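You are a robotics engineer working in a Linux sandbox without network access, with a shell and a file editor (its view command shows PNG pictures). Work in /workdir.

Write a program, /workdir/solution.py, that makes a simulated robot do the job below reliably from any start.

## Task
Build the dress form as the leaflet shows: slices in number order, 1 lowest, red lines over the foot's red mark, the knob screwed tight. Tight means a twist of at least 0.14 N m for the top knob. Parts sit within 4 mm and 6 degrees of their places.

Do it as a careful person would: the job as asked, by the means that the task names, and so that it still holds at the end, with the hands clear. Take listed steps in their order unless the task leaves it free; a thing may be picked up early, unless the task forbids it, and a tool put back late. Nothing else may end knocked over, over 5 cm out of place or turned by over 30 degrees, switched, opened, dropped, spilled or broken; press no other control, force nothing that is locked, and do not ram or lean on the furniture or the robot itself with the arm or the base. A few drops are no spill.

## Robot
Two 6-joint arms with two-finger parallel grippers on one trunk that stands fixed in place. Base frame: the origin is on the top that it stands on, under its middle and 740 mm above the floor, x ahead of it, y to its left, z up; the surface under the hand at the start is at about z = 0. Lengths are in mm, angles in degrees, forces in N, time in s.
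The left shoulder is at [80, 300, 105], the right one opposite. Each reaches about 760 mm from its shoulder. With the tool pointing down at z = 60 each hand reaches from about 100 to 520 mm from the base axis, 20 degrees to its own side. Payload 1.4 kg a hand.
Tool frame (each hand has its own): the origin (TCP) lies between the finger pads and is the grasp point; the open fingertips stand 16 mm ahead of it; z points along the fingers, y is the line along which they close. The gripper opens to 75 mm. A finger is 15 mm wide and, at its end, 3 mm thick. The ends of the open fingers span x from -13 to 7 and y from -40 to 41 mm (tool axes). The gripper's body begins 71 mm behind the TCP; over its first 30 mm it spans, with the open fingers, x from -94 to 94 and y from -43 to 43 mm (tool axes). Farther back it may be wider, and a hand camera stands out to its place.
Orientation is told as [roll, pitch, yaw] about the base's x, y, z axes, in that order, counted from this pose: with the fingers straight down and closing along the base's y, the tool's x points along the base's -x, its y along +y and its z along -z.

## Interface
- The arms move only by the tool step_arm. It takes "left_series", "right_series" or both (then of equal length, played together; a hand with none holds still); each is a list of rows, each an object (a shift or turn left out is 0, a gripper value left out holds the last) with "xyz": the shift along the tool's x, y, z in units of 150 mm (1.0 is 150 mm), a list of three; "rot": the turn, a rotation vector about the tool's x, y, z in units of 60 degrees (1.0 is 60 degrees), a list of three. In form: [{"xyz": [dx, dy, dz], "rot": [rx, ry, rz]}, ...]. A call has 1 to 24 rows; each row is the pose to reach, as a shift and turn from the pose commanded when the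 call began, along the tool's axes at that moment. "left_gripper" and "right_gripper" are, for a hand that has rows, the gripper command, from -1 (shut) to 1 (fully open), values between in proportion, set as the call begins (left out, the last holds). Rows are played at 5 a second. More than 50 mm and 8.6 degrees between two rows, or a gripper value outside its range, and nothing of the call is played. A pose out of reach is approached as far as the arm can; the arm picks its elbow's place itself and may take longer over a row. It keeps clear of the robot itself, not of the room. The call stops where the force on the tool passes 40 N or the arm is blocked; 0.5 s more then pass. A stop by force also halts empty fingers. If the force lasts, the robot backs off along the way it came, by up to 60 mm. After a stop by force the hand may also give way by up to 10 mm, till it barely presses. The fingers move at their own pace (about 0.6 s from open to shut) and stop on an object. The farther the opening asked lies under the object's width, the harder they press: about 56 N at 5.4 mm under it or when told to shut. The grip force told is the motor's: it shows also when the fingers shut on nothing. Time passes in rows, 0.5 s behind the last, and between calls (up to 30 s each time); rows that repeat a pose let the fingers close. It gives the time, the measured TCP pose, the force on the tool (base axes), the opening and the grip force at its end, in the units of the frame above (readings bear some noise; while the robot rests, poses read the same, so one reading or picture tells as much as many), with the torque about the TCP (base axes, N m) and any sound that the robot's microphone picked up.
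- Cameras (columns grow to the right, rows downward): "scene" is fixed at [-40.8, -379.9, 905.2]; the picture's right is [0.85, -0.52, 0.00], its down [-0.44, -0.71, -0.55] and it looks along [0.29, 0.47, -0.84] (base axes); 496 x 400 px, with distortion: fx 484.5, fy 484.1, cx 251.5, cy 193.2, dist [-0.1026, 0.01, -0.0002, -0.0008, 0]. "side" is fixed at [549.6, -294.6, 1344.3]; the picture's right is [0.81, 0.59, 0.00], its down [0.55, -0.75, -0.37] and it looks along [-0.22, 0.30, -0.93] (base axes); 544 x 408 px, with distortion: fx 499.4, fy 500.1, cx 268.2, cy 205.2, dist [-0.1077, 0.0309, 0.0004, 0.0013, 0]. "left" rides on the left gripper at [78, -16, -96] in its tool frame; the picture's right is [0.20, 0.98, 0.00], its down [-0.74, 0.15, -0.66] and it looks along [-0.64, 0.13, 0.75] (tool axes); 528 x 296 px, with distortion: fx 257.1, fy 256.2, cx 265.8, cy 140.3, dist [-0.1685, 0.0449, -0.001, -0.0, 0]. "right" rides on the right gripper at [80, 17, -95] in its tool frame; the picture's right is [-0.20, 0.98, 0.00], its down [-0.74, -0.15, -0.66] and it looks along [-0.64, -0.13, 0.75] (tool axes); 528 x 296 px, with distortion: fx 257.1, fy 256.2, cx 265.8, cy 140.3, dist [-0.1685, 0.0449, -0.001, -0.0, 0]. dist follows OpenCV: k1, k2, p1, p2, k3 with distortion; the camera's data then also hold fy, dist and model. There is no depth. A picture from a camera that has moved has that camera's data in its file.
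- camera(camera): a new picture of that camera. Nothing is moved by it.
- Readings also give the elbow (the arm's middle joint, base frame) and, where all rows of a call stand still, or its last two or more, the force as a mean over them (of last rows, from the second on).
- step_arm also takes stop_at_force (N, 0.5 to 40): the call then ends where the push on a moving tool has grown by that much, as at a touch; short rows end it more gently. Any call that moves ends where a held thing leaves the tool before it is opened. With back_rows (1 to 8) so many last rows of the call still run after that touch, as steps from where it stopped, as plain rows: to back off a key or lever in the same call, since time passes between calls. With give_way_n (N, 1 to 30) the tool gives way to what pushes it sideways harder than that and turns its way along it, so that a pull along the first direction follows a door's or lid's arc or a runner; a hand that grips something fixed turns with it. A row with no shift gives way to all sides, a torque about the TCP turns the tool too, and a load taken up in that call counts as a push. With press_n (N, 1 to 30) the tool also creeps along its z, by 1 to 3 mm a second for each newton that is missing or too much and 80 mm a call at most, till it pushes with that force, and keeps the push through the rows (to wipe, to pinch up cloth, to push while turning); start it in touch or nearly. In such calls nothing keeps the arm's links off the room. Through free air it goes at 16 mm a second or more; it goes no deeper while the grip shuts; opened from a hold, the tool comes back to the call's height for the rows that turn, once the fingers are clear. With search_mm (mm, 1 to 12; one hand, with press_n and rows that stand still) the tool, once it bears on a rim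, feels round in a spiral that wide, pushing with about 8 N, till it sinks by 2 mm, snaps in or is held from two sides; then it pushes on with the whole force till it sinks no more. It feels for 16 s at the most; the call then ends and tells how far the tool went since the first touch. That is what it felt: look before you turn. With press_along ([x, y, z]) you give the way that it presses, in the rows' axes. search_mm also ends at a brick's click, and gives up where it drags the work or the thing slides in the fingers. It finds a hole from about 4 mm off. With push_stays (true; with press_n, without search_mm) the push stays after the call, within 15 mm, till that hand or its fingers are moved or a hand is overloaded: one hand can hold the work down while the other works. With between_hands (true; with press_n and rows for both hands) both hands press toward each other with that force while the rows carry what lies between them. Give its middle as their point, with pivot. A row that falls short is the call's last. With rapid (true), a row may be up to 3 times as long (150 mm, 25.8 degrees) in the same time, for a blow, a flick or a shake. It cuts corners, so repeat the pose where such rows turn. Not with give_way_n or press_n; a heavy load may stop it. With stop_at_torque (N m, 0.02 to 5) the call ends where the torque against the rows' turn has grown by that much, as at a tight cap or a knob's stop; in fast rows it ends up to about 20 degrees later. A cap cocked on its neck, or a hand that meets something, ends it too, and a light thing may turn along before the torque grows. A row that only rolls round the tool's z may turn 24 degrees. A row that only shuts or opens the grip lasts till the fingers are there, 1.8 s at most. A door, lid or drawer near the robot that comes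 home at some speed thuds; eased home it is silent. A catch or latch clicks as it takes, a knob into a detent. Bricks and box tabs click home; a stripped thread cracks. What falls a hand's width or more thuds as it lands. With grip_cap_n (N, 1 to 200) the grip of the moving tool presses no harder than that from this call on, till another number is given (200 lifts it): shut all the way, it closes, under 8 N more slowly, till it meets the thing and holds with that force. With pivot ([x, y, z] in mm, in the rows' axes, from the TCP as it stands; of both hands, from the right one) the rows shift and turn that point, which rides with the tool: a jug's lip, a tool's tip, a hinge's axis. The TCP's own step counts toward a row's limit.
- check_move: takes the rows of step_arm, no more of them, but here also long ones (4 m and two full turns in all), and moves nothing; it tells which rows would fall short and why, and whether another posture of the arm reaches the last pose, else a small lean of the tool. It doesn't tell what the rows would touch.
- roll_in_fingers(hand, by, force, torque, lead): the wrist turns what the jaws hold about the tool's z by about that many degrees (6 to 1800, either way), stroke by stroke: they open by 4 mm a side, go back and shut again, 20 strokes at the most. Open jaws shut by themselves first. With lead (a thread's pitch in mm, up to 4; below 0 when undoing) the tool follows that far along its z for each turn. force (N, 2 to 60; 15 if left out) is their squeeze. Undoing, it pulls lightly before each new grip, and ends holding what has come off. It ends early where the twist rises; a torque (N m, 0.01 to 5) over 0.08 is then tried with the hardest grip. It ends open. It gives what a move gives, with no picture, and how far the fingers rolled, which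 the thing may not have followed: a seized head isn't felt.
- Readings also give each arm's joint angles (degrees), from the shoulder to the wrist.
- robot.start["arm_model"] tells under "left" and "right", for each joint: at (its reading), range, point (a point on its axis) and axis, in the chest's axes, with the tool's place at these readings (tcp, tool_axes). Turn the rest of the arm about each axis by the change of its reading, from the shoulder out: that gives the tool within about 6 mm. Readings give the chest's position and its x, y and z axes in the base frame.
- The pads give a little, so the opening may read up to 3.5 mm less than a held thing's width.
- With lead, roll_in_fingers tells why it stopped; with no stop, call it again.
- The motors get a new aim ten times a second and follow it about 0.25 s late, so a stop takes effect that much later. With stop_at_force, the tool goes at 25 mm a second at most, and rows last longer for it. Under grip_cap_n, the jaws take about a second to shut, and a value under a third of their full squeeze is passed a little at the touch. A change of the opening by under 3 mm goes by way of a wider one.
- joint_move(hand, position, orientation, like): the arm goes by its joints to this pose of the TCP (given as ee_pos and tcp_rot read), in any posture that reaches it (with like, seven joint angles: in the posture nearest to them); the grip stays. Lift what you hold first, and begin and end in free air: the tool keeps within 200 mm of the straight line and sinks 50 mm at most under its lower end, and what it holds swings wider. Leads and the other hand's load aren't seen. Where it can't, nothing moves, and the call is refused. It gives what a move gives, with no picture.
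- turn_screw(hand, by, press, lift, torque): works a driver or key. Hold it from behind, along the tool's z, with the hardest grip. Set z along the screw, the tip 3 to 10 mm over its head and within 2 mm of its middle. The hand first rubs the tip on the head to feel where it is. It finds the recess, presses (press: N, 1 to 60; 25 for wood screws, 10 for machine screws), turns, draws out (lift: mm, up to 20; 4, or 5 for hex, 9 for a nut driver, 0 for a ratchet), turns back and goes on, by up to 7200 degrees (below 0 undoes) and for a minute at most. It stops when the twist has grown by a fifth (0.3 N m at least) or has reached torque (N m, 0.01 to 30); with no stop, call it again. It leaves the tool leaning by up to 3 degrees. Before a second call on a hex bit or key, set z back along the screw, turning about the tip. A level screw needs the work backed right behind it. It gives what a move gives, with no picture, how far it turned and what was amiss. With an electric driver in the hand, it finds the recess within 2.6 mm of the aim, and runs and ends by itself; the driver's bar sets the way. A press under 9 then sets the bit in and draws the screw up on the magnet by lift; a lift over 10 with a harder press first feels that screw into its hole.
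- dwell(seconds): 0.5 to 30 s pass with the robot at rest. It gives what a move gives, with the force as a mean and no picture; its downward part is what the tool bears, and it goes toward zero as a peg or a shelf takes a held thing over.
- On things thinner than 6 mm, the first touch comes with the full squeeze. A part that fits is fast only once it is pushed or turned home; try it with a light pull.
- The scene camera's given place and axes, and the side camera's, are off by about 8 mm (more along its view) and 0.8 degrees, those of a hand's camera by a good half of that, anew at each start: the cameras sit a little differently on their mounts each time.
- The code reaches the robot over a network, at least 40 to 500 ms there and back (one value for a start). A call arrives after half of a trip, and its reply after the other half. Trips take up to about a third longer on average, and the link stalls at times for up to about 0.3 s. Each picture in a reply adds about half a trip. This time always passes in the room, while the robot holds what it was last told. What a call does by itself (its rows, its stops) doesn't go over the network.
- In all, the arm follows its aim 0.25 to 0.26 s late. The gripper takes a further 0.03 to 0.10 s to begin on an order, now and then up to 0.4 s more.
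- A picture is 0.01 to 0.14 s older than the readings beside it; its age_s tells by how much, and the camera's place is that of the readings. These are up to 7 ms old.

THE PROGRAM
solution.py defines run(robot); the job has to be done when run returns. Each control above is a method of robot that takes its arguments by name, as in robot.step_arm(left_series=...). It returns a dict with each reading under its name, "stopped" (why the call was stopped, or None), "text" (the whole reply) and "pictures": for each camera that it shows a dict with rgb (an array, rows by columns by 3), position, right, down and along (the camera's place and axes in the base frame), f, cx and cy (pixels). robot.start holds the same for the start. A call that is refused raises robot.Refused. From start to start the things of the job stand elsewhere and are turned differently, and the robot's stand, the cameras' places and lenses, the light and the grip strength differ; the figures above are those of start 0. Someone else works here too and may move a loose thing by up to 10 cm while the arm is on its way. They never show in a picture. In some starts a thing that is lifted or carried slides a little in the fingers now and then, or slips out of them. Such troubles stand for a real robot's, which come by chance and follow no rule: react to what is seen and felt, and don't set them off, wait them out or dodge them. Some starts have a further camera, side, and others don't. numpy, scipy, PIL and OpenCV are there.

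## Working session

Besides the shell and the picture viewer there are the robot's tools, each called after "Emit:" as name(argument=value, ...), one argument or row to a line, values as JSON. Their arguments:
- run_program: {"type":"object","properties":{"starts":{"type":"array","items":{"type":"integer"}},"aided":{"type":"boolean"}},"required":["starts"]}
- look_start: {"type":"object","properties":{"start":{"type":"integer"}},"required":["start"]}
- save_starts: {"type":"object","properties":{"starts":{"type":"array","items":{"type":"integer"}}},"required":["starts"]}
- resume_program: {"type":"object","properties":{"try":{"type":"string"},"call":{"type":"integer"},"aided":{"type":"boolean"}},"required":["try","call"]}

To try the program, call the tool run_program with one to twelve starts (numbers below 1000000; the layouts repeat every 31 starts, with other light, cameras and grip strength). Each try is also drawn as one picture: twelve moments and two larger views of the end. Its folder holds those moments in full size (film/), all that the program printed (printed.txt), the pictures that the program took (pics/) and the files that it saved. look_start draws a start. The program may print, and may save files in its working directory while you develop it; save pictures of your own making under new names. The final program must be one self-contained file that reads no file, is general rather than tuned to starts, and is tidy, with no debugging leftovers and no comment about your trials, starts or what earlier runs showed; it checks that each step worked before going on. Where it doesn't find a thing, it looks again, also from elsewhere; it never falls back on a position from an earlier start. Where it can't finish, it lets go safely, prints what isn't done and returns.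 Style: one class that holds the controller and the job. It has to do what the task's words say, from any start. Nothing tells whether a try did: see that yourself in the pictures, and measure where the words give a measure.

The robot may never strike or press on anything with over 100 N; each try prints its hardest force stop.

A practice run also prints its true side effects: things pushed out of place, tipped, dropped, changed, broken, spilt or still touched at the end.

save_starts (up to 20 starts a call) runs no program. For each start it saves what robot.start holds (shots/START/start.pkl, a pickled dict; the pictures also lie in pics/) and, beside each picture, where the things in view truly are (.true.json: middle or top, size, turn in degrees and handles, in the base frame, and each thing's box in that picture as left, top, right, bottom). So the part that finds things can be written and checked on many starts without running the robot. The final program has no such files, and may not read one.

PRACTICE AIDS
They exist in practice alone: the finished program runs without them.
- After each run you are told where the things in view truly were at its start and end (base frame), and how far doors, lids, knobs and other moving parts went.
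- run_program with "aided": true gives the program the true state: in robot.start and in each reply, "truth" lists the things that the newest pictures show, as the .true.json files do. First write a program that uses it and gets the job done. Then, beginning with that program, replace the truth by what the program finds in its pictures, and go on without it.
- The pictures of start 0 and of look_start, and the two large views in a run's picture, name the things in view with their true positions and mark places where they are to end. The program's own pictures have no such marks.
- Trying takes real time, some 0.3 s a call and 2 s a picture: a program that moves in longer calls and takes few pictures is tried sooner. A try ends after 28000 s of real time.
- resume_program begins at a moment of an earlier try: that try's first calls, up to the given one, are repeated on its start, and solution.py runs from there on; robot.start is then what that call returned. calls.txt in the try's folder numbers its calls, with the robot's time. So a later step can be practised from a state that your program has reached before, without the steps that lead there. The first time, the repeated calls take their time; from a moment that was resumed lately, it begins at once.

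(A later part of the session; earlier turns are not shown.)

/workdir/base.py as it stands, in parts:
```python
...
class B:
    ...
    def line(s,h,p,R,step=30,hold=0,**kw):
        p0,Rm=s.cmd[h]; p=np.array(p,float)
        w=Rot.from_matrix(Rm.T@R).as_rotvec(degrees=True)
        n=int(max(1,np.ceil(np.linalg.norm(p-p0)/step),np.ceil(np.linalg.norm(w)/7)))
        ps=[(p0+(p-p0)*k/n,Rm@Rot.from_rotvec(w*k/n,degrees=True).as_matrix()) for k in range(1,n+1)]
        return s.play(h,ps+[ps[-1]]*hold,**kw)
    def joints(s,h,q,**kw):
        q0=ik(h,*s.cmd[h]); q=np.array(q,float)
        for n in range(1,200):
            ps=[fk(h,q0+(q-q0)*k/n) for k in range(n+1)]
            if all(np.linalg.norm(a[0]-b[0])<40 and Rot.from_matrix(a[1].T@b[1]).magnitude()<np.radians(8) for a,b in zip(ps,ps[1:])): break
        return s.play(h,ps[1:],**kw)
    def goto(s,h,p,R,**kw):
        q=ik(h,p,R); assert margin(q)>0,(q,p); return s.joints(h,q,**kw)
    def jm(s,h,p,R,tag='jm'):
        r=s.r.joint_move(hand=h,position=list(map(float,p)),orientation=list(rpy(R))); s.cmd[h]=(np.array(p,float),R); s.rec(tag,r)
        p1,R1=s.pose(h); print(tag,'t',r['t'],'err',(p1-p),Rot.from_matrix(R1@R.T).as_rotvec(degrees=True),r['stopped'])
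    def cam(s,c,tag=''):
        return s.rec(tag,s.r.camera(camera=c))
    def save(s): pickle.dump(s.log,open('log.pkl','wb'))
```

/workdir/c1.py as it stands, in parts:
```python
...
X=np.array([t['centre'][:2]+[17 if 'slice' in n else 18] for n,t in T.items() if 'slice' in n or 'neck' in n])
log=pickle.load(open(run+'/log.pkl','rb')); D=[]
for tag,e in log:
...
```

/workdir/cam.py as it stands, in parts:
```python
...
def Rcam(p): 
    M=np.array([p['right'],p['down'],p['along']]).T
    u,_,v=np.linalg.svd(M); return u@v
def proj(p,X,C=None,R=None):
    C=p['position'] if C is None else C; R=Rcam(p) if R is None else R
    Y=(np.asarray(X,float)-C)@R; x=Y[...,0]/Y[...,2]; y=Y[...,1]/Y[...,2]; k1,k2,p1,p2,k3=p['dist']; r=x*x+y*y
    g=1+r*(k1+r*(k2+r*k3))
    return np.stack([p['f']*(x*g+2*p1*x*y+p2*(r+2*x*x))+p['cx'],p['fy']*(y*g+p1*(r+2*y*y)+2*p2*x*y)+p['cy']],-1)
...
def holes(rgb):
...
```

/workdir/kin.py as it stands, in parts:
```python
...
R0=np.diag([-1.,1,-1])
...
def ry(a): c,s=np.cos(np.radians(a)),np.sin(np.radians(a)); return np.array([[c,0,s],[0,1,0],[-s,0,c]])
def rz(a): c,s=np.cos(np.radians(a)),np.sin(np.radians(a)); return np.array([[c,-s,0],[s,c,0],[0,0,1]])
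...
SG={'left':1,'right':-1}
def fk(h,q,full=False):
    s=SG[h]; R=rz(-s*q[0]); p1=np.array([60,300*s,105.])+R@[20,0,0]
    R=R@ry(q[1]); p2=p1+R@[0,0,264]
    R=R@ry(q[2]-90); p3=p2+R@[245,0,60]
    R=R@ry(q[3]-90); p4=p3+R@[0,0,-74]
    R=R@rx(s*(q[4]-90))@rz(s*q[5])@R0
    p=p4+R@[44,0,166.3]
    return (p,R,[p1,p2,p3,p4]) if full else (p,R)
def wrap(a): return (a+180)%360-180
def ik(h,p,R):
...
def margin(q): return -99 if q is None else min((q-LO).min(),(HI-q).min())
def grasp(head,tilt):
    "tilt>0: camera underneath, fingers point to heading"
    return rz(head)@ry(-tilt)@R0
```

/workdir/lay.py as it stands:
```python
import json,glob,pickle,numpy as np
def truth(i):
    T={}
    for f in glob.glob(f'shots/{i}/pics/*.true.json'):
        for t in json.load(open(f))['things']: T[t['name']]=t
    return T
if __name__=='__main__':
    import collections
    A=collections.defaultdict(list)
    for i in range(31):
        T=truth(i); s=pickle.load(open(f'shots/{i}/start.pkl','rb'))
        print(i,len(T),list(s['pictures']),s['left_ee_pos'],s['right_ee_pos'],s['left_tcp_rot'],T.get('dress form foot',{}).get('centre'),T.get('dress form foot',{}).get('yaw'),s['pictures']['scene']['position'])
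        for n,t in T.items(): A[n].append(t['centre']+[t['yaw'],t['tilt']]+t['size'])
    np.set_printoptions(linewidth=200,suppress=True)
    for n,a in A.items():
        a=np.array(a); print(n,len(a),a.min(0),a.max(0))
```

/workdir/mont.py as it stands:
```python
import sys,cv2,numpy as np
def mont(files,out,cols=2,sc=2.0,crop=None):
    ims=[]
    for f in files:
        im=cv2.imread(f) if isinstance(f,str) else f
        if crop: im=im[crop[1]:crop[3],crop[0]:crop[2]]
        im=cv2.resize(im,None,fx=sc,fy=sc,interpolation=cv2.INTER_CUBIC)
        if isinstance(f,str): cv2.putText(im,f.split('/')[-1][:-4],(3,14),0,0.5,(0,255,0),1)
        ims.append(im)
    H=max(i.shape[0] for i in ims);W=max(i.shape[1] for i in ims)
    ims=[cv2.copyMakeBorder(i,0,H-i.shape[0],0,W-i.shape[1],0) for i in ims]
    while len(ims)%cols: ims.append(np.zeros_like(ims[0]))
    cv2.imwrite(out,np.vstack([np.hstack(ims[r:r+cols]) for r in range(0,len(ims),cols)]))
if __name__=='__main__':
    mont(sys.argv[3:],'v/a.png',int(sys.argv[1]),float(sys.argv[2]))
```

```bash
cd /workdir; cat > c2.py <<'E'
from cam import *
from lay import truth
from scipy.optimize import least_squares
import sys
np.set_printoptions(precision=2,suppress=True,linewidth=160)
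def rmat(rpy): return Rot.from_euler('xyz',rpy,degrees=True).as_matrix()@R0
rv=lambda w:Rot.from_rotvec(w,degrees=True).as_matrix()
run=sys.argv[1]; T=truth(int(run.split('start')[1]))
X0=np.array([t['centre'][:2]+[17 if 'slice' in n else 18] for n,t in T.items() if 'slice' in n or 'neck' in n],float)
log=pickle.load(open(run+'/log.pkl','rb')); D=[]
def torques(h,q):
    p,R,P=fk(h,q,True); n=rz(-SG[h]*q[0])@[0,1,0]
    g=p+R@[-35,0,-90]
    ms=[(1.4,(P[0]+P[1])/2),(1.0,(P[1]+P[2])/2),(0.45,P[2]),(0.4,P[3]),(0.9,g)]
    a5=rz(-SG[h]*q[0])@ry(q[1]+q[2]+q[3]-180)@[SG[h],0,0]; a6=-R[:,2]*SG[h]
    t=lambda o,a,k:sum(m*np.cross(c-o,[0,0,-9.81e-3])@a for m,c in ms[k:])
    return np.array([0,t(P[0],n,0),t(P[1],n,1),t(P[2],n,3),t(P[3],a5,4),t(P[3],a6,4)])
prev={}
for tag,e in log:
  if tag=='cal':
    h=list(e['pictures'])[0]; p=e['pictures'][h]
    pp,RR=np.array(e[h+'_ee_pos']),rmat(e[h+'_tcp_rot']); q=ik(h,pp,RR)
    D.append(dict(h=h,p=p,U=holes(p['rgb']),q=q,mc=RR.T@(p['position']-pp),mR=RR.T@Rcam(p),tau=torques(h,q),dir=np.sign(q-prev.get(h,q)))); prev[h]=q
for h in SG: print(h,np.mean([d['mc'] for d in D if d['h']==h],0),np.std([d['mc'] for d in D if d['h']==h],0))
def campose(d,x):
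    q=d['q']+x[:6]+x[12:18]*d['tau']+x[18:24]*d['dir']+x[24:30]*np.tanh(d['tau']/0.1)
    p,R=fk(d['h'],q); Rb=rv(x[33:36]); o=np.array([60,300*SG[d['h']],0]); p=Rb@(p-o)+o+x[30:33]; R=Rb@R
    return p+R@(d['mc']+x[6:9]),R@rv(x[9:12])@d['mR']
def fit(use,X,xs,thr):
    sig=np.r_[[2]*6,[3]*3,[1]*3,[1]*6,[.3]*6,[.3]*6,[3]*3,[.5]*3]*np.repeat([u if u else 1e-4 for u in use],6)
    A=[]
    for d in D:
        P=proj(d['p'],X,*campose(d,xs[d['h']])); dd=np.linalg.norm(P[:,None]-d['U'][None],axis=2); i=np.nonzero(dd.min(1)<thr)[0]; A.append((i,d['U'][dd.argmin(1)[i]]))
    def f(z):
        x={'left':z[:36]*sig,'right':z[36:72]*sig}; XX=X0+np.c_[z[72:].reshape(-1,2),np.zeros(len(X0))]
        return np.concatenate([(proj(d['p'],XX[i],*campose(d,x[d['h']]))-U).ravel()/0.3 for d,(i,U) in zip(D,A)]+[z[:72],z[72:]/1.5])
    s=least_squares(f,np.zeros(72+2*len(X0)),loss='soft_l1',max_nfev=15); z=s.x
    n=sum(len(i) for i,_ in A)*2; r=s.fun[:n]*.3
    print(use,n//2,'rms',r.std().round(3),'med',np.median(np.abs(r)).round(3))
    return X0+np.c_[z[72:].reshape(-1,2),np.zeros(len(X0))],{'left':z[:36]*sig,'right':z[36:72]*sig}
xs={h:np.zeros(36) for h in SG}; X=X0
for thr in(20,8): X,xs=fit([1,1,0,0,0,0],X,xs,thr)
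for use in([1,1,0,0,0,0],[1,1,1,0,0,0],[1,1,1,1,0,0],[1,1,1,0,1,0],[1,1,1,0,0,1],[1,1,1,1,1,1]):
    X,xs=fit(use,X,xs,4)
    if sum(use) in(3,6):
        for h in SG: print(xs[h].reshape(6,6))
print((X-X0)[:,:2].T, list(T))
E
time python3 c2.py runs/005_start0
```

```text
left [ 78.61 -15.45 -96.88] [0.33 0.25 0.3 ]
right [ 79.61  16.39 -94.16] [0.36 0.29 0.5 ]
[1, 1, 0, 0, 0, 0] 223 rms 0.621 med 0.311
[1, 1, 0, 0, 0, 0] 224 rms 0.619 med 0.311
[1, 1, 0, 0, 0, 0] 223 rms 0.582 med 0.312
[1, 1, 1, 0, 0, 0] 223 rms 0.813 med 0.443
[[ 0.1  -0.89 -0.21 -1.79 -1.31 -0.29]
 [ 2.65  1.02 -1.85  0.1  -0.14 -0.25]
 [-0.    0.07  0.1   0.22  1.35 -0.04]
 [-0.    0.   -0.   -0.   -0.    0.  ]
 [ 0.   -0.   -0.   -0.   -0.   -0.  ]
 [-0.    0.   -0.    0.   -0.   -0.  ]]
[[-0.35 -0.04  0.27  1.37  1.42 -2.9 ]
 [-0.88  0.05  0.29  0.28 -0.38 -0.76]
 [-0.   -0.08  0.11  0.36 -0.26  0.03]
 [-0.    0.   -0.    0.    0.    0.  ]
 [-0.   -0.    0.    0.    0.    0.  ]
 [ 0.    0.    0.   -0.   -0.   -0.  ]]
[1, 1, 1, 1, 0, 0] 223 rms 0.725 med 0.369
[1, 1, 1, 0, 1, 0] 223 rms 0.88 med 0.49
[1, 1, 1, 0, 0, 1] 223 rms 0.336 med 0.15
[1, 1, 1, 1, 1, 1] 223 rms 0.377 med 0.164
[[-0.31 -0.73 -0.37 -1.65 -1.33 -0.71]
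 [ 3.66  1.41 -1.86  0.29 -0.08 -0.27]
 [ 0.    0.06  0.1   0.    0.93 -0.02]
 [-0.09 -0.01 -0.01 -0.   -0.04 -0.  ]
 [-0.   -0.02 -0.01 -0.04 -0.01 -0.01]
 [-4.27  1.54 -0.95  0.37 -0.47  0.02]]
[[ 0.08  0.28  0.06  1.44  1.53 -2.45]
 [-1.15  0.05 -0.12  0.47 -0.28 -0.66]
 [ 0.   -0.05  0.04  0.65 -0.    0.03]
 [-0.19  0.02 -0.1  -0.02  0.01  0.11]
 [-0.    0.01  0.    0.03  0.04  0.02]
 [ 3.83  0.7   0.53 -0.   -0.13  0.01]]
[[ 0.66  0.22  0.11  0.24 -0.25 -1.67  0.66  0.21 -0.73  0.58]
 [-0.21 -0.06  0.38  0.    1.07 -0.71 -0.41 -1.77  0.28  1.15]] ['dress form foot', 'turned stem', 'hem plate', 'number one slice', 'number two slice', 'number three slice', 'number four slice', 'number five slice', 'number six slice', 'number seven slice', 'number eight slice', 'number nine slice', 'pale neck', 'brass collar', 'top knob', 'peg rail']
real	0m36.759s
user	0m47.113s
sys	0m0.108s
```

```bash
cd /workdir; python3 - <<'E'
s=open('c2.py').read()
s=s.replace("""    s=least_squares(f,np.zeros(72+2*len(X0)),loss='soft_l1',max_nfev=15); z=s.x
    n=sum(len(i) for i,_ in A)*2; r=s.fun[:n]*.3
""","""    n=sum(len(i) for i,_ in A)*2; z=np.zeros(72+2*len(X0)); act=np.nonzero(np.r_[sig,sig,np.ones(2*len(X0))]>1e-3)[0]
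    for it in range(3):
        r=f(z); J=np.array([(f(z+1e-3*np.eye(len(z))[k])-r)/1e-3 for k in act]).T; dz=np.zeros(len(act))
        for _ in range(1 if it==0 else 10):
            w=np.ones(len(r))
            if it: w[:n]=1/(1+((r+J@dz)[:n]/1.0)**2)
            dz=-np.linalg.solve(J.T@(J*w[:,None]),J.T@(w*r))
        z[act]+=dz
    r=f(z)[:n]*.3
""")
s=s.replace("[1,1,1,0,0,1],","[1,1,0,0,0,1],[1,1,1,0,0,1],[1,1,1,1,0,1],[1,1,1,0,1,1],").replace("in(3,6)","in(6,)")
s=s.replace("def campose(d,x):","""for h in SG:
    DD=[d for d in D if d['h']==h]; mc=np.mean([d['mc'] for d in DD],0); mR=Rot.from_matrix([d['mR'] for d in DD]).mean().as_matrix(); print(mR.T.round(4).tolist())
    for d in DD:
        RR=Rcam(d['p'])@mR.T; d['q']=ik(h,d['p']['position']-RR@mc,RR); d['mc']=mc; d['mR']=mR
def campose(d,x):""")
open('c2.py','w').write(s)
E
time python3 c2.py runs/005_start0; python3 -c "
import pickle,numpy as np
from kin import *
from cam import Rcam
def rmat(rpy): return Rot.from_euler('xyz',rpy,degrees=True).as_matrix()@R0
for i in range(6):
  s=pickle.load(open(f'shots/{i}/start.pkl','rb'))
  for h in SG:
    p=s['pictures'][h]; R=rmat(s[h+'_tcp_rot']); print(i,h,(R.T@(p['position']-s[h+'_ee_pos'])).round(1),(R.T@p['along']).round(3),(R.T@p['right']).round(3),p['f'],p['cx'],p['cy'],p['dist'][:2],p['rgb'].shape)
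"
```

```text
left [ 78.61 -15.45 -96.88] [0.33 0.25 0.3 ]
right [ 79.61  16.39 -94.16] [0.36 0.29 0.5 ]
[[0.2027, 0.9792, 0.0001], [-0.7382, 0.1529, -0.657], [-0.6433, 0.1331, 0.7539]]
[[-0.2026, 0.9793, -0.0002], [-0.7388, -0.153, -0.6564], [-0.6428, -0.1328, 0.7544]]
[1, 1, 0, 0, 0, 0] 223 rms 0.615 med 0.262
[1, 1, 0, 0, 0, 0] 224 rms 0.62 med 0.257
[1, 1, 0, 0, 0, 0] 223 rms 0.58 med 0.257
[1, 1, 1, 0, 0, 0] 223 rms 0.569 med 0.217
[1, 1, 1, 1, 0, 0] 223 rms 0.515 med 0.133
[1, 1, 1, 0, 1, 0] 223 rms 0.566 med 0.215
[1, 1, 0, 0, 0, 1] 223 rms 0.372 med 0.154
[1, 1, 1, 0, 0, 1] 223 rms 0.355 med 0.145
[1, 1, 1, 1, 0, 1] 223 rms 0.292 med 0.106
[1, 1, 1, 0, 1, 1] 223 rms 0.354 med 0.144
[1, 1, 1, 1, 1, 1] 223 rms 0.289 med 0.102
[[-0.24 -0.   -0.32 -1.82 -1.55 -0.84]
 [ 3.98  2.12 -3.6   0.38 -0.05 -0.41]
 [ 0.    0.03  0.04 -0.    0.36  0.14]
 [-0.11  0.01 -0.01 -0.01 -0.04 -0.01]
 [ 0.   -0.   -0.01 -0.04  0.34  0.12]
 [-5.28  2.47 -1.29  0.31 -0.73  0.01]]
[[ 0.01  0.1   0.02  1.74  0.63 -2.12]
 [-2.59  0.16 -4.28  0.47 -0.06 -0.65]
 [ 0.   -0.01  0.15  0.37  1.17  0.14]
 [-0.13  0.05 -0.04 -0.01 -0.    0.05]
 [ 0.    0.    0.    0.04  0.15  0.12]
 [ 9.64  3.57 -0.55  0.11 -1.    0.  ]]
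[[ 0.52  0.92 -0.2   1.06 -0.97 -2.63  0.68  0.34 -0.96  0.13]
 [-0.67  0.64  0.95 -0.18  0.9  -0.54 -1.71 -2.03 -0.01  1.14]] ['dress form foot', 'turned stem', 'hem plate', 'number one slice', 'number two slice', 'number three slice', 'number four slice', 'number five slice', 'number six slice', 'number seven slice', 'number eight slice', 'number nine slice', 'pale neck', 'brass collar', 'top knob', 'peg rail']
0 left [ 79.4 -15.9 -96.9] [-0.643  0.133  0.754] [0.203 0.979 0.   ] 257.1 265.8 140.3 [-0.1685  0.0449] (296, 528, 3)
0 right [ 80.   16.2 -93.4] [-0.643 -0.132  0.755] [-0.202  0.979 -0.001] 257.1 265.8 140.3 [-0.1685  0.0449] (296, 528, 3)
1 left [ 77.7 -16.5 -96.4] [-0.643  0.134  0.754] [ 0.203  0.979 -0.001] 257.1 265.8 140.3 [-0.1685  0.0449] (296, 528, 3)
1 right [ 78.7  16.5 -95.1] [-0.642 -0.133  0.755] [-0.203  0.979 -0.   ] 257.1 265.8 140.3 [-0.1685  0.0449] (296, 528, 3)
2 left [ 77.9 -16.8 -96.5] [-0.643  0.133  0.755] [0.203 0.979 0.001] 257.1 265.8 140.3 [-0.1685  0.0449] (296, 528, 3)
2 right [ 78.   16.4 -95.6] [-0.642 -0.133  0.755] [-0.203  0.979  0.   ] 257.1 265.8 140.3 [-0.1685  0.0449] (296, 528, 3)
3 left [ 78.8 -16.8 -96.6] [-0.643  0.132  0.755] [0.202 0.979 0.001] 257.1 265.8 140.3 [-0.1685  0.0449] (296, 528, 3)
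3 right [ 77.4  16.1 -95.6] [-0.643 -0.134  0.754] [-0.204  0.979  0.   ] 257.1 265.8 140.3 [-0.1685  0.0449] (296, 528, 3)
4 left [ 79.1 -16.7 -96.4] [-0.644  0.133  0.753] [0.203 0.979 0.   ] 257.1 265.8 140.3 [-0.1685  0.0449] (296, 528, 3)
4 right [ 77.9  16.2 -95.5] [-0.643 -0.133  0.754] [-0.202  0.979  0.001] 257.1 265.8 140.3 [-0.1685  0.0449] (296, 528, 3)
5 left [ 78.4 -15.2 -96.5] [-0.643  0.133  0.754] [ 0.202  0.979 -0.   ] 257.1 265.8 140.3 [-0.1685  0.0449] (296, 528, 3)
5 right [ 78.3  15.9 -95.2] [-0.642 -0.134  0.755] [-0.204  0.979  0.   ] 257.1 265.8 140.3 [-0.1685  0.0449] (296, 528, 3)
real	0m9.434s
user	0m12.759s
sys	0m0.084s
```

```bash
cd /workdir; cat > exp.py <<'E'
CAM={'left':np.array([78.5,-16,-96.]),'right':np.array([78.5,16,-96.])}
def mount(h):
    s=SG[h]; return np.array([[0.2027*s,0.9792,0],[-0.7385,0.153*s,-0.6567],[-0.643,0.133*s,0.7542]]).T
def look(h,c,tgt,up=None):
    best=None
    d=np.array(tgt,float)-c; d/=np.linalg.norm(d)
    a=np.cross(d,[0.01,0.02,1]); a/=np.linalg.norm(a); b=np.cross(d,a)
    for r in range(0,360,10):
        Rc=np.array([a,b,d]).T@rz(r); R=Rc@mount(h).T; u,_,v=np.linalg.svd(R); R=u@v; p=c-R@CAM[h]
        m=margin(ik(h,p,R))
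        if best is None or m>best[0]: best=(m,p,R)
    return best
def hull(h,p,R,P):
    s=SG[h]
    L=[[x,y,16] for x in(-13,7) for y in(-41,41)]+[[x,y,-71] for x in(-60,-25,7) for y in(-70,-35,0,35,70)]+[[x,y,-30] for x in(-35,7) for y in(-55,55)]+[[-94,y,z] for y in(-45,0,45) for z in(-71,-101)]+[[x,-16*s,z] for x in(20,50,95) for z in(-80,-115)]+[[-44+35*np.cos(a),35*np.sin(a),z] for a in range(6) for z in(-130,-166,-200)]
    X=p+np.array(L)@R.T
    return np.vstack([X]+[a+(b-a)*np.linspace(0,1,9)[:,None]+o for a,b in zip(P,P[1:]) for o in([0,0,-40],[35,0,0],[-35,0,0],[0,35,0],[0,-35,0])])
def free(h,q,low=38):
    if margin(q)<2: return False
    p,R,P=fk(h,q,True); X=hull(h,p,R,P)
    if X[:,2].min()<low: return False
    if ((np.hypot(X[:,0]-329,X[:,1]-107)<42)&(X[:,2]<275)).any(): return False
    if ((X[:,0]>490+0.3*X[:,2])&(X[:,2]<300)&(X[:,1]<340)).any(): return False
    if ((np.hypot(X[:,0]+10,X[:,1])<80)).any(): return False
    if ((X[:,1]<-250)&(X[:,2]<70)&(X[:,0]>150)).any(): return False
    return True
def seg(h,a,b): return all(free(h,a+(b-a)*k) for k in np.linspace(0,1,25))
def route(b,h,q,rng):
    q0=ik(h,*b.cmd[h])
    if seg(h,q0,q): return [q]
    for _ in range(300):
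        m=(q0+q)/2+rng.normal(0,20,6)
        if free(h,m) and seg(h,q0,m) and seg(h,m,q): return [m,q]
def run(robot):
    b=B(robot); rng=np.random.default_rng(1)
    T={t['name']:t for t in robot.start['truth']}
    try:
        b.jm('left',[380,300,300],grasp(0,35))
        b.jm('right',[300,-300,300],grasp(0,35))
        m,p,R=look('right',np.array([300,-170,420.]),[300,100,420]); print(m)
        b.goto('right',p,R)
        for roll in(0,45,90,-45,-90):
          for g in ((1,-1) if roll in (0,90) else (1,)):
            R=grasp(0,90)@rz(roll); b.goto('left',np.array([390,110,420])+R@[44,0,0],R,grip=g,tag='show'); b.line('left',*b.cmd['left'],hold=3,quiet=True); b.cam('right','grip'); b.cam('left','own')
        b.goto('right',[300,-450,300],grasp(0,35),grip=1)
        h='left'
        for k,(c,t) in enumerate([([250,107,270],250),([255,150,275],245),([270,170,290],240),([230,130,260],200)]):
            m,p,R=look(h,np.array(c,float),[329,107,t]); q=ik(h,p,R)
        for head,dz in((-35,20),(-70,20),(0,20),(-35,50)):
            R=grasp(head,40); p=np.array([329,107,250+dz])+rz(head)@[25,0,0]+[0,0,12]
            b.goto(h,p,R,tag='rod',grip=1); b.cam(h,'rod')
        b.goto(h,[380,300,300],grasp(0,35))
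        for h in('left','right'):
          for n,t in T.items():
            c=np.array(t['centre'],float)
            if 'rail' in n or (c[1]>-30)!=(h=='left'): continue
            if 'foot' in n: c[2]=10
            got=[]
            for _ in range(1500):
                if len(got)==4: break
                tilt=[-25,-5,15,30][len(got)]+rng.normal(0,5); head=rng.uniform(-180,180); R=grasp(head,tilt)
                dist=rng.uniform(135,190)+_*0.05; p=c-R@(CAM[h]+mount(h)@[0,-rng.uniform(0.1,0.25),1]*dist)
                if any(abs(wrap(head-g))<40 for g in got) and _<900: continue
                q=ik(h,p,R)
                if not free(h,q): continue
                w=route(b,h,q,rng)
                if not w: continue
                for x in w: b.joints(h,x,quiet=True)
                b.cam(h,'part '+n); got.append(head)
            print(n,np.round(got))
          for x in route(b,h,ik(h,[300,450*SG[h],300],grasp(20*SG[h],35)),rng): b.joints(h,x)
    finally: b.save()
E
cat kin.py base.py exp.py > solution.py
```

```text
(no output)
```

Emit:
run_program(
  starts=[0],
  aided=true,
)

```text
start 0: the program crashed; ended at 237 s after 144 calls; force stops 0; side effects: none; picture: runs/006_start0/film.png
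truly, at the start (base frame, mm): dress form foot middle [329.0, 107.0, 125.0], turned -91.0 degrees; turned stem middle [259.0, 219.0, 16.0], turned 3.0 degrees; hem plate middle [509.0, 387.0, 5.0], turned -16.0 degrees; number one slice middle [342.0, -16.0, 9.0], turned 0.0 degrees; number two slice middle [419.0, 298.0, 9.0], turned 158.0 degrees; number three slice middle [192.0, 178.0, 9.0], turned -101.0 degrees; number four slice middle [226.0, 289.0, 9.0], turned 158.0 degrees; number five slice middle [232.0, -55.0, 9.0], turned 76.0 degrees; number six slice middle [108.0, 26.0, 9.0], turned 114.0 degrees; number seven slice middle [348.0, -162.0, 9.0], turned -170.0 degrees; number eight slice middle [373.0, 205.0, 9.0], turned 179.0 degrees; number nine slice middle [446.0, -1.0, 9.0], turned -84.0 degrees; pale neck middle [258.0, 24.0, 9.0], turned 86.0 degrees; brass collar middle [229.0, -201.0, 5.0], turned 144.0 degrees; top knob middle [349.0, -89.0, 14.0], turned -45.0 degrees; peg rail middle [330.0, -276.0, 22.0], turned 0.0 degrees
truly, at the end (base frame, mm): dress form foot middle [329.0, 107.0, 125.0], turned -91.0 degrees; turned stem middle [259.0, 219.0, 16.0], turned 3.0 degrees; hem plate middle [509.0, 387.0, 5.0], turned -16.0 degrees; number one slice middle [342.0, -16.0, 9.0], turned 0.0 degrees; number two slice middle [419.0, 298.0, 9.0], turned 158.0 degrees; number three slice middle [192.0, 178.0, 9.0], turned -101.0 degrees; number four slice middle [226.0, 289.0, 9.0], turned 158.0 degrees; number five slice middle [232.0, -55.0, 9.0], turned 76.0 degrees; number six slice middle [108.0, 26.0, 9.0], turned 114.0 degrees; number seven slice middle [348.0, -162.0, 9.0], turned -170.0 degrees; number eight slice middle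 [373.0, 205.0, 9.0], turned 179.0 degrees; number nine slice middle [446.0, -1.0, 9.0], turned -84.0 degrees; pale neck middle [258.0, 24.0, 9.0], turned 86.0 degrees; brass collar middle [229.0, -201.0, 5.0], turned 144.0 degrees; top knob middle [349.0, -89.0, 14.0], turned -45.0 degrees; peg rail middle [330.0, -412.0, 22.0], turned 0.0 degrees
  155.8   42.1] [ 23.  -59.3 -42.9] F [0.4, -1.2, 0.1] w 75.1 0.1  [('left hand out of reach, approached as far as the arm can', "row 1 (row 1: the arm would meet the robot's body; short by 20.0 mm and 7.0 degrees)")]
 t 198.6 at [141.5 367.7 102.1] err [-236.9  163.3   29.3] [  0.7 -54.3 -10.3] F [1.1, 0.2, -0.3] w 75.1 0.0  [('left hand out of reach, approached as far as the arm can', 'row 2 (row 2: joint 4 at its end (1 is at the shoulder); short by 2.0 mm and 3.0 degrees)')]
 t 199.9 at [141.6 367.5 102.2] err [-239.   127.9   37.1] [-30.8 -11.7 109.1] F [1.0, 0.9, 1.5] w 75.1 0.1  [('left hand out of reach, approached as far as the arm can', "row 1 (row 1: the arm would meet the robot's body; short by 7.0 mm and 8.0 degrees)")]
 t 201.0 at [141.7 365.8 102.8] err [-186.   142.8   36.8] [-10.7 -11.7  28.7] F [-0.2, -0.2, 0.0] w 75.1 0.1  [('left hand out of reach, approached as far as the arm can', "row 1 (row 1: the arm would meet the robot's body; short by 4.0 mm and 5.0 degrees)")]
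number eight slice [  63.   15. -109.  -26.]
number nine slice [-151. -160.  -72.    6.]
 t 230.4 at [211.3  83.  163.8] err [-38.   69.4 106.5] [-21.7 -16.3  11.4] F [0.4, -1.5, 1.5] w 75.1 0.1  [('left hand out of reach, approached as far as the arm can', 'row 6 (row 6: joint 6 at its end (1 is at the shoulder); short by 5.0 mm and 1.0 degrees)')]
pale neck [-121.  -43.   48.   -2.]
 t 235.8 at [135.7 139.8 477.2] err [-93.2 137.8 -54. ] [-11.   17.5  17.9] F [0.9, 1.0, -0.3] w 75.1 0.0  [('left hand out of reach, approached as far as the arm can', "row 11 (row 11: the arm can't take that pose from this posture; short by 21.0 mm and 4.0 degrees)")]
 t 236.9 at [152.7 156.4 433.3] err [-147.3 -293.6  133.3] [-39.9 -49.4 -46.2] F [-0.1, -1.4, -0.4] w 75.1 0.1  [('left hand out of reach, approached as far as the arm can', 'row 2 (row 2: joint 5 at its end (1 is at the shoulder); short by 26.0 mm and 5.0 degrees)')]
number five slice []
number seven slice []
brass collar []
top knob []
Traceback (most recent call last):
  File "solution.py", line 154, in run
    for x in route(b,h,ik(h,[300,450*SG[h],300],grasp(20*SG[h],35)),rng): b.joints(h,x)
             ~~~~~^^^^^^^^^^^^^^^^^^^^^^^^^^^^^^^^^^^^^^^^^^^^^^^^^^^^^^
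TypeError: 'NoneType' object is not iterable
```

```bash
cd /workdir; grep -n "short" runs/006_start0/printed.txt | head -5 | cut -c1-330; cat > g1.py <<'E'
from cam import *
from mont import mont
def rmat(rpy): return Rot.from_euler('xyz',rpy,degrees=True).as_matrix()@R0
log=pickle.load(open('runs/006_start0/log.pkl','rb'))
ims=[cv2.cvtColor(list(e['pictures'].values())[0]['rgb'],cv2.COLOR_RGB2BGR) for t,e in log if t=='grip']
ims=[np.clip(255*(i/255.)**0.7,0,255).astype(np.uint8) for i in ims]
mont(ims,'v/a.png',3,1.25)
ims=[cv2.cvtColor(list(e['pictures'].values())[0]['rgb'],cv2.COLOR_RGB2BGR) for t,e in log if t=='rod']
mont(ims,'v/b.png',4,4,crop=(220,0,340,140))
E
python3 g1.py
```

```text
23: t 153.4 at [215.6 232.6 119.5] err [45.3 45.5 54.3] [-11.   -2.8  46.9] F [1.4, -0.4, 1.4] w 75.1 0.0  [('left hand out of reach, approached as far as the arm can', "row 10 (row 10: the arm would meet the robot's body; short by 15.0 mm and 9.0 degrees)")]
24: t 161.8 at [248.2 205.  123.8] err [71.9 62.1 62.1] [-11.7  -1.5  40.1] F [-0.9, 0.1, -0.5] w 75.1 0.1  [('left hand out of reach, approached as far as the arm can', 'row 14 (row 14: joint 6 at its end (1 is at the shoulder); short by 3.0 mm and 7.0 degrees)')]
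26: t 184.9 at [ 92.3 494.3 426.5] err [-126.4   98.5   -0.1] [-10.8   0.7  39.8] F [2.1, 1.9, -2.2] w 75.1 0.0  [('left hand out of reach, approached as far as the arm can', 'row 12 (row 12: joint 4 at its end (1 is at the shoulder); short by 16.0 mm and 3.0 degrees)')]
27: t 187.9 at [154.1 367.   92.9] err [-44.1  48.1  34. ] [-6.2 -1.5 38. ] F [-0.9, 1.1, 0.5] w 75.1 0.1  [('left hand out of reach, approached as far as the arm can', "row 12 (row 12: the arm would meet the robot's body; short by 28.0 mm and 7.0 degrees)")]
29: t 189.3 at [165.1 357.6 100.6] err [  8.8 217.5 -74.7] [ 39.7 -13.1  14.8] F [-0.2, 1.5, 0.3] w 75.1 0.0  [('left hand out of reach, approached as far as the arm can', "row 2 (row 2: the arm would meet the robot's body; short by 22.0 mm and 6.0 degrees)")]Traceback (most recent call last):
  File "/workdir/g1.py", line 8, in <module>
    ims=[cv2.cvtColor(list(e['pictures'].values())[0]['rgb'],cv2.COLOR_RGB2BGR) for t,e in log if t=='rod']
                      ~~~~~~~~~~~~~~~~~~~~~~~~~~~~^^^
IndexError: list index out of range
```

View /workdir/v/a.png

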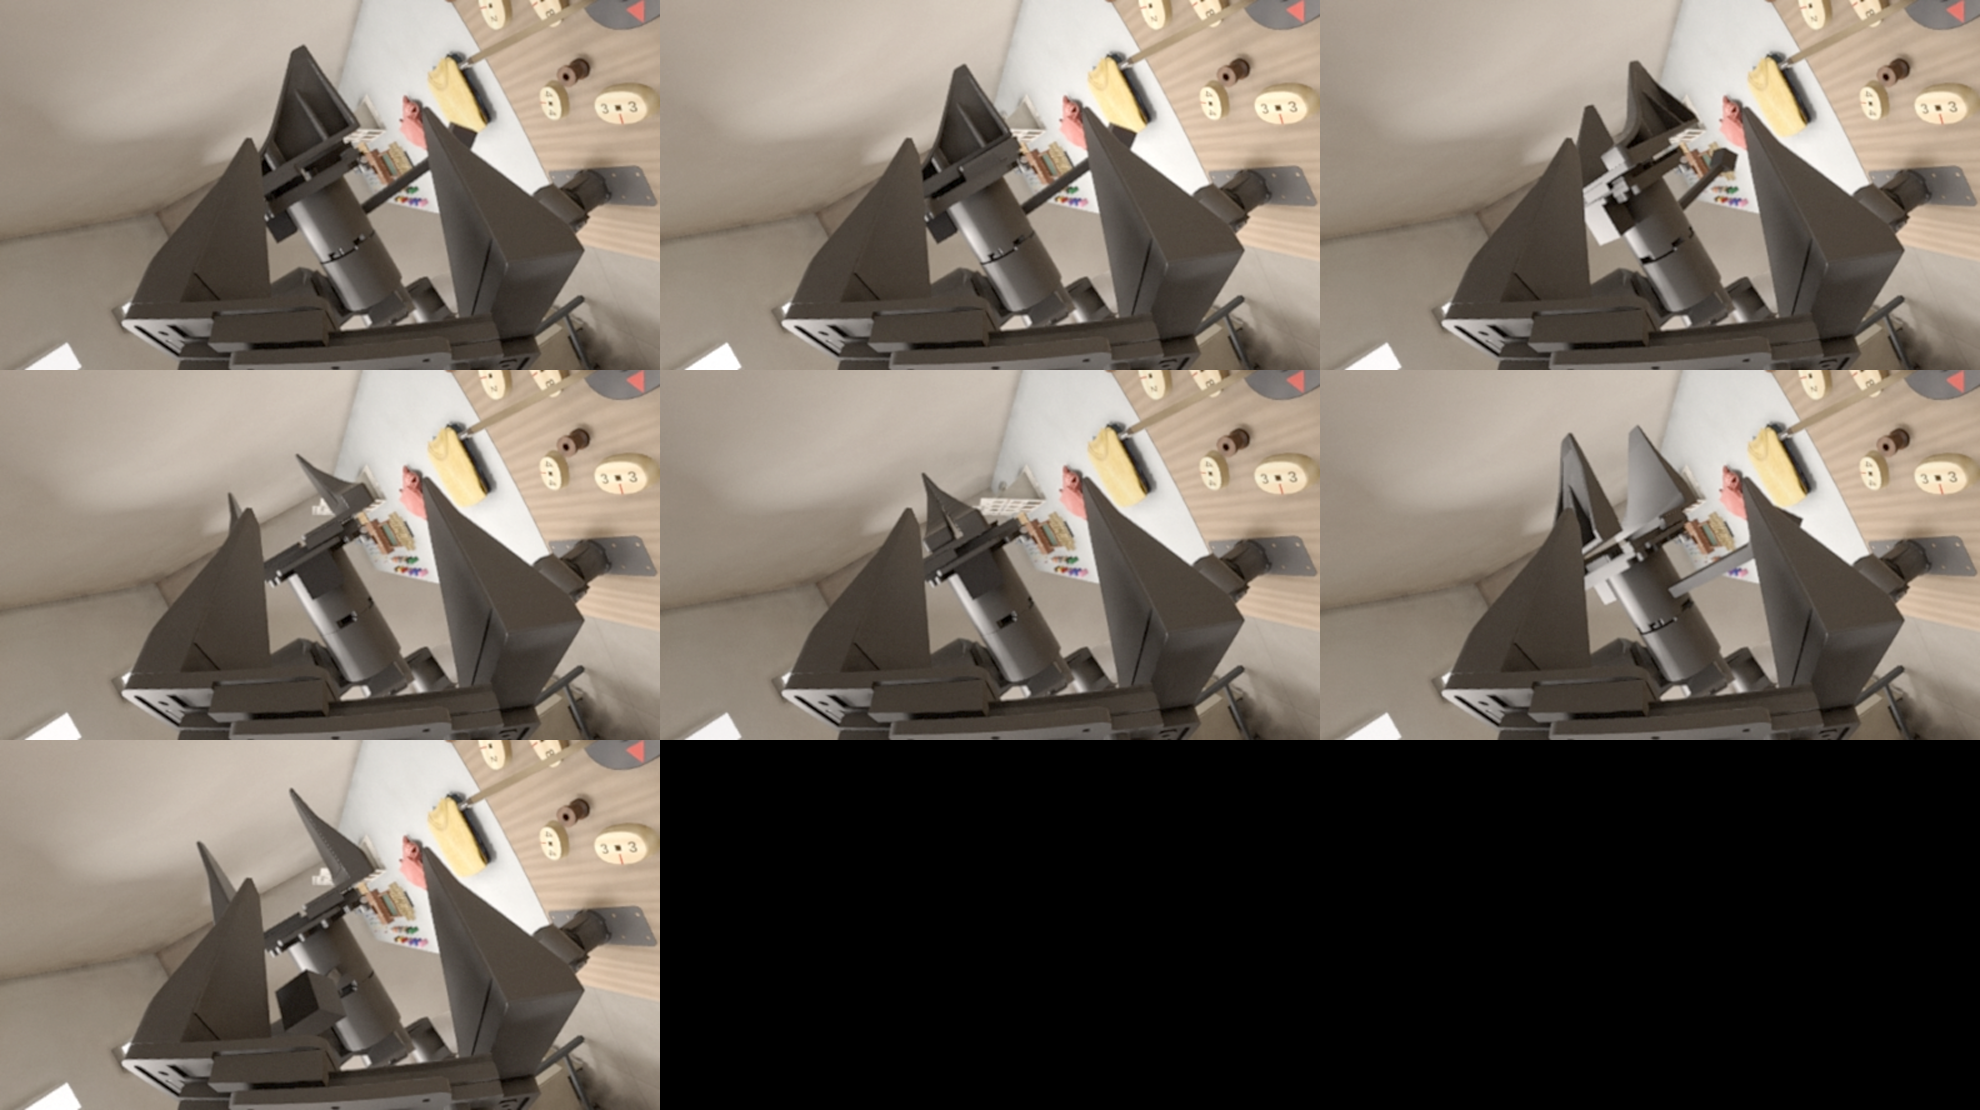

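View /workdir/v/b.png

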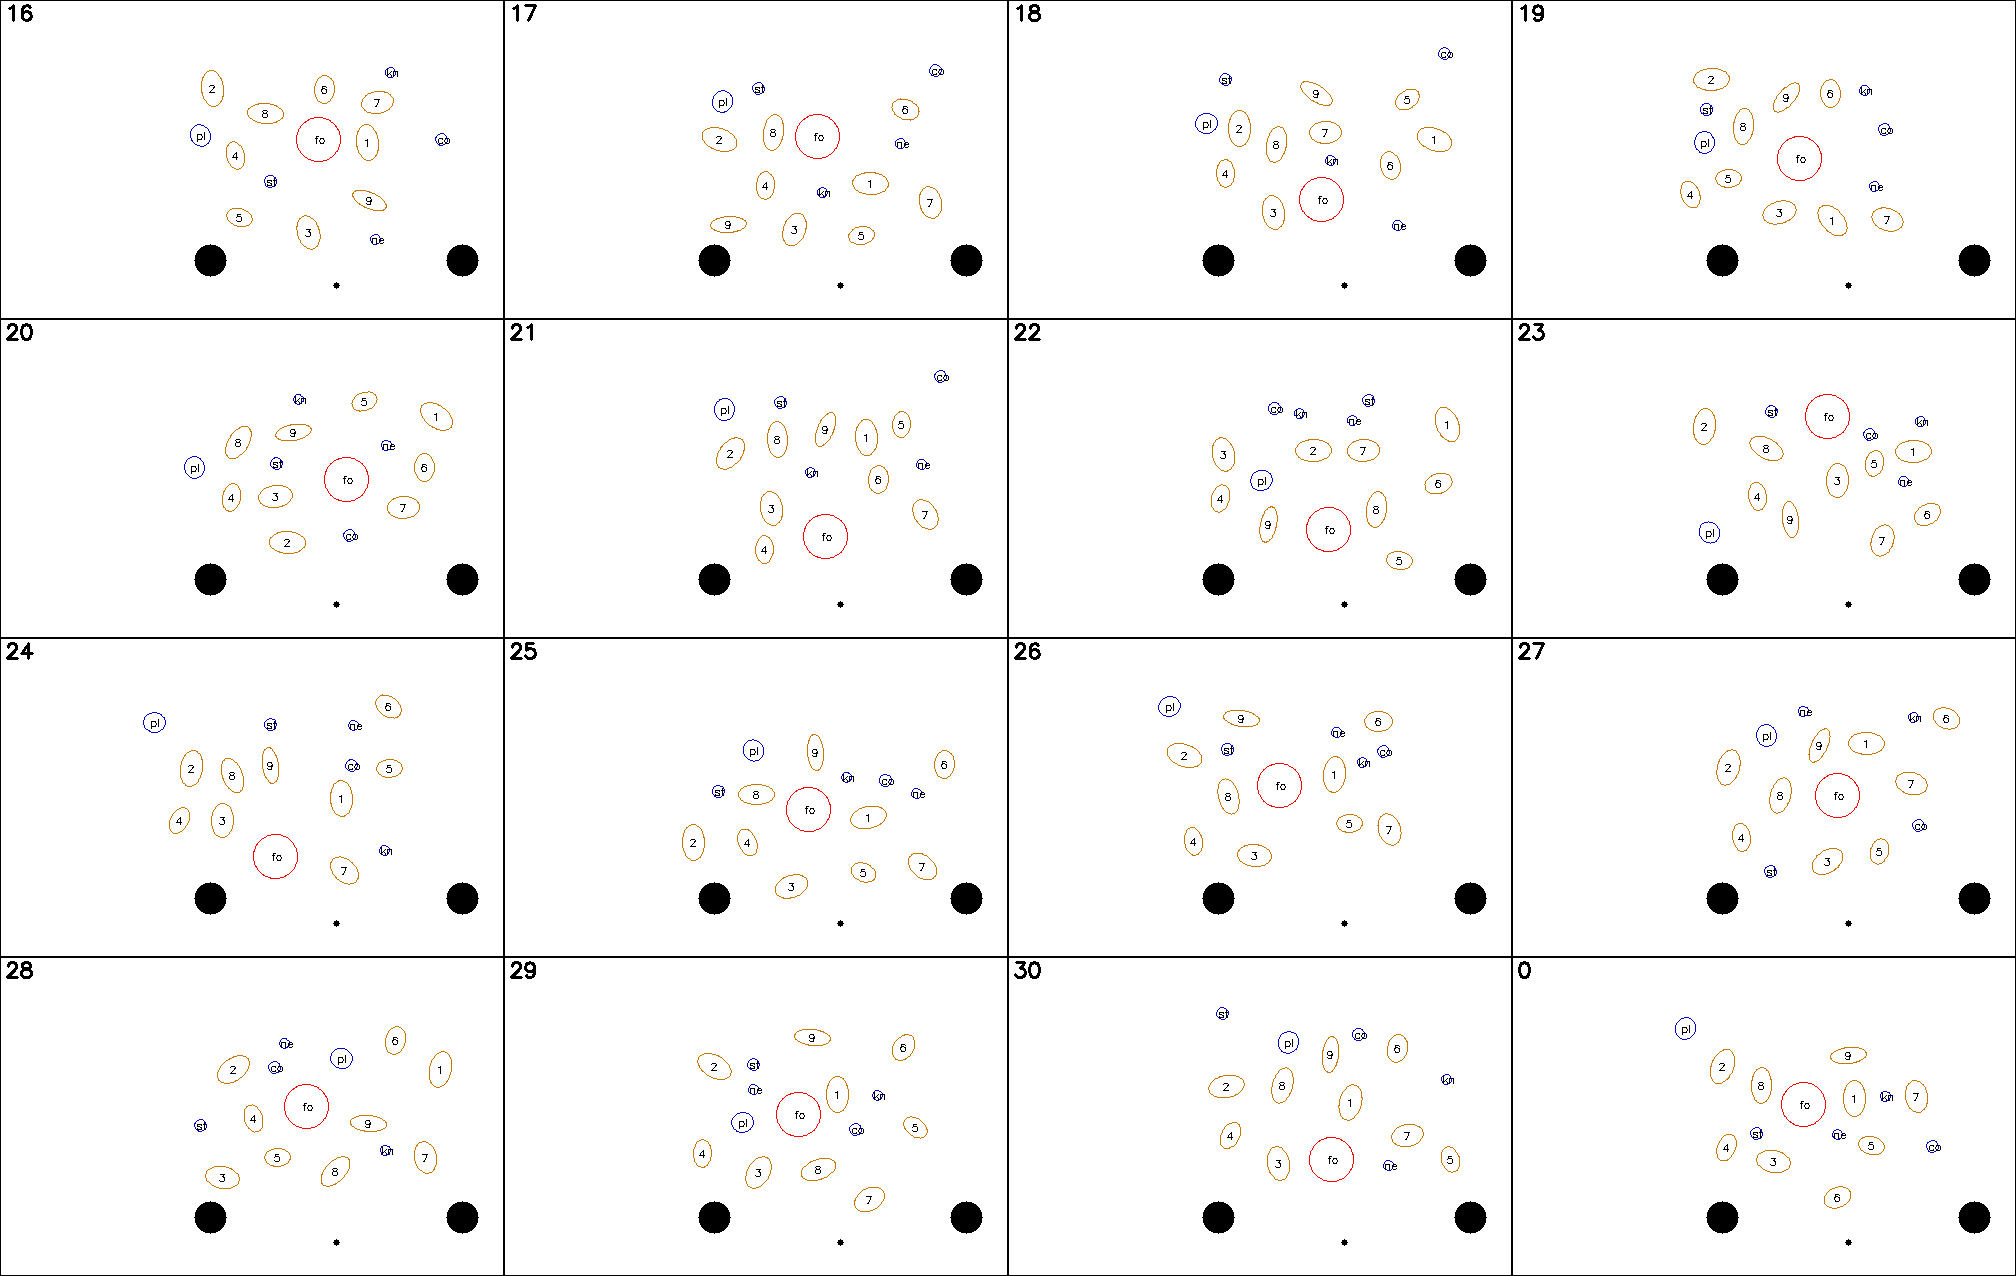

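```bash
cd /workdir; echo "pickle.dump(xs,open('cal0.pkl','wb'))" >> c2.py; python3 c2.py runs/005_start0 >/dev/null; cat > cal0.py <<'E'
from cam import *
def rmat(rpy): return Rot.from_euler('xyz',rpy,degrees=True).as_matrix()@R0
rv=lambda w:Rot.from_rotvec(w,degrees=True).as_matrix()
xs=pickle.load(open('cal0.pkl','rb'))
src=open('c2.py').read(); exec(src[src.index('def torques'):src.index('prev={}')])
MC={'left':np.array([78.6,-15.5,-96.9]),'right':np.array([79.6,16.4,-94.2])}
def mount(h):
    s=SG[h]; M=np.array([[0.2027*s,0.9792,0],[-0.7385,0.153*s,-0.6567],[-0.643,0.133*s,0.7542]]).T; u,_,v=np.linalg.svd(M); return u@v
def tool(h,q):
    x=xs[h]; tau=torques(h,q); q=q+x[:6]+x[12:18]*tau+x[24:30]*np.tanh(tau/0.1)
    p,R=fk(h,q); Rb=rv(x[33:36]); o=np.array([60,300*SG[h],0]); return Rb@(p-o)+o+x[30:33],Rb@R
def campose(h,pic):
    RR=Rcam(pic)@mount(h).T; q=ik(h,pic['position']-RR@MC[h],RR); p,R=tool(h,q); x=xs[h]
    return p+R@(MC[h]+x[6:9]),R@rv(x[9:12])@mount(h)
def rectify(pic,C,R,o,a,b,ra,rb,s):
    A,B=np.meshgrid(np.arange(*ra,1/s),np.arange(*rb,1/s)); X=np.array(o)+A[...,None]*a+B[...,None]*b
    uv=proj(pic,X,C,R).astype(np.float32)
    return cv2.remap(pic['rgb'][...,::-1],uv[...,0],uv[...,1],cv2.INTER_CUBIC)
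def grid(im,ra,rb,s,step=20):
    im=im.copy(); ov=im.copy()
    for a in range(int(np.ceil(ra[0]/step))*step,ra[1],step): cv2.line(ov,(int((a-ra[0])*s),0),(int((a-ra[0])*s),9999),(0,255,0),1); cv2.putText(im,str(a),(int((a-ra[0])*s)+1,10),0,.35,(255,0,0))
    for a in range(int(np.ceil(rb[0]/step))*step,rb[1],step): cv2.line(ov,(0,int((a-rb[0])*s)),(9999,int((a-rb[0])*s)),(0,255,0),1); cv2.putText(im,str(a),(1,int((a-rb[0])*s)-1),0,.35,(255,0,0))
    return cv2.addWeighted(im,.75,ov,.25,0)
E
cat > g1.py <<'E'
from cal0 import *
from mont import mont
log=pickle.load(open('runs/006_start0/log.pkl','rb'))
G=[e for t,e in log if t=='grip']; out=[]
for k,ax,off in((1,0,[0,-10,0]),(3,1,[-60,0,0]),(6,1,[0,0,0])):
    e=G[k]; pic=e['pictures']['right']; C,R=campose('right',pic); p,T=tool('left',ik('left',e['left_ee_pos'],rmat(e['left_tcp_rot'])))
    print(T.T@(C-p))
    im=rectify(pic,C,R,p+T@off,T[:,ax],T[:,2],(-120,120),(-250,30),2); im=np.clip(255*(im/255.)**0.6,0,255).astype(np.uint8)
    out.append(grid(im,(-120,120),(-250,30),2))
mont(out,'v/a.png',3,1)
ims=[cv2.cvtColor(e['pictures']['left']['rgb'],cv2.COLOR_RGB2BGR) for t,e in log if t=='rod' and e['pictures']]
mont(ims,'v/b.png',4,3,crop=(220,0,340,140))
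E
python3 g1.py
```

```text
[ -35.12985951 -278.96350032  -73.17533197]
[-323.88629052  -10.15438162  -73.29323417]
[236.36484177   6.53688353 -72.53957359]
```

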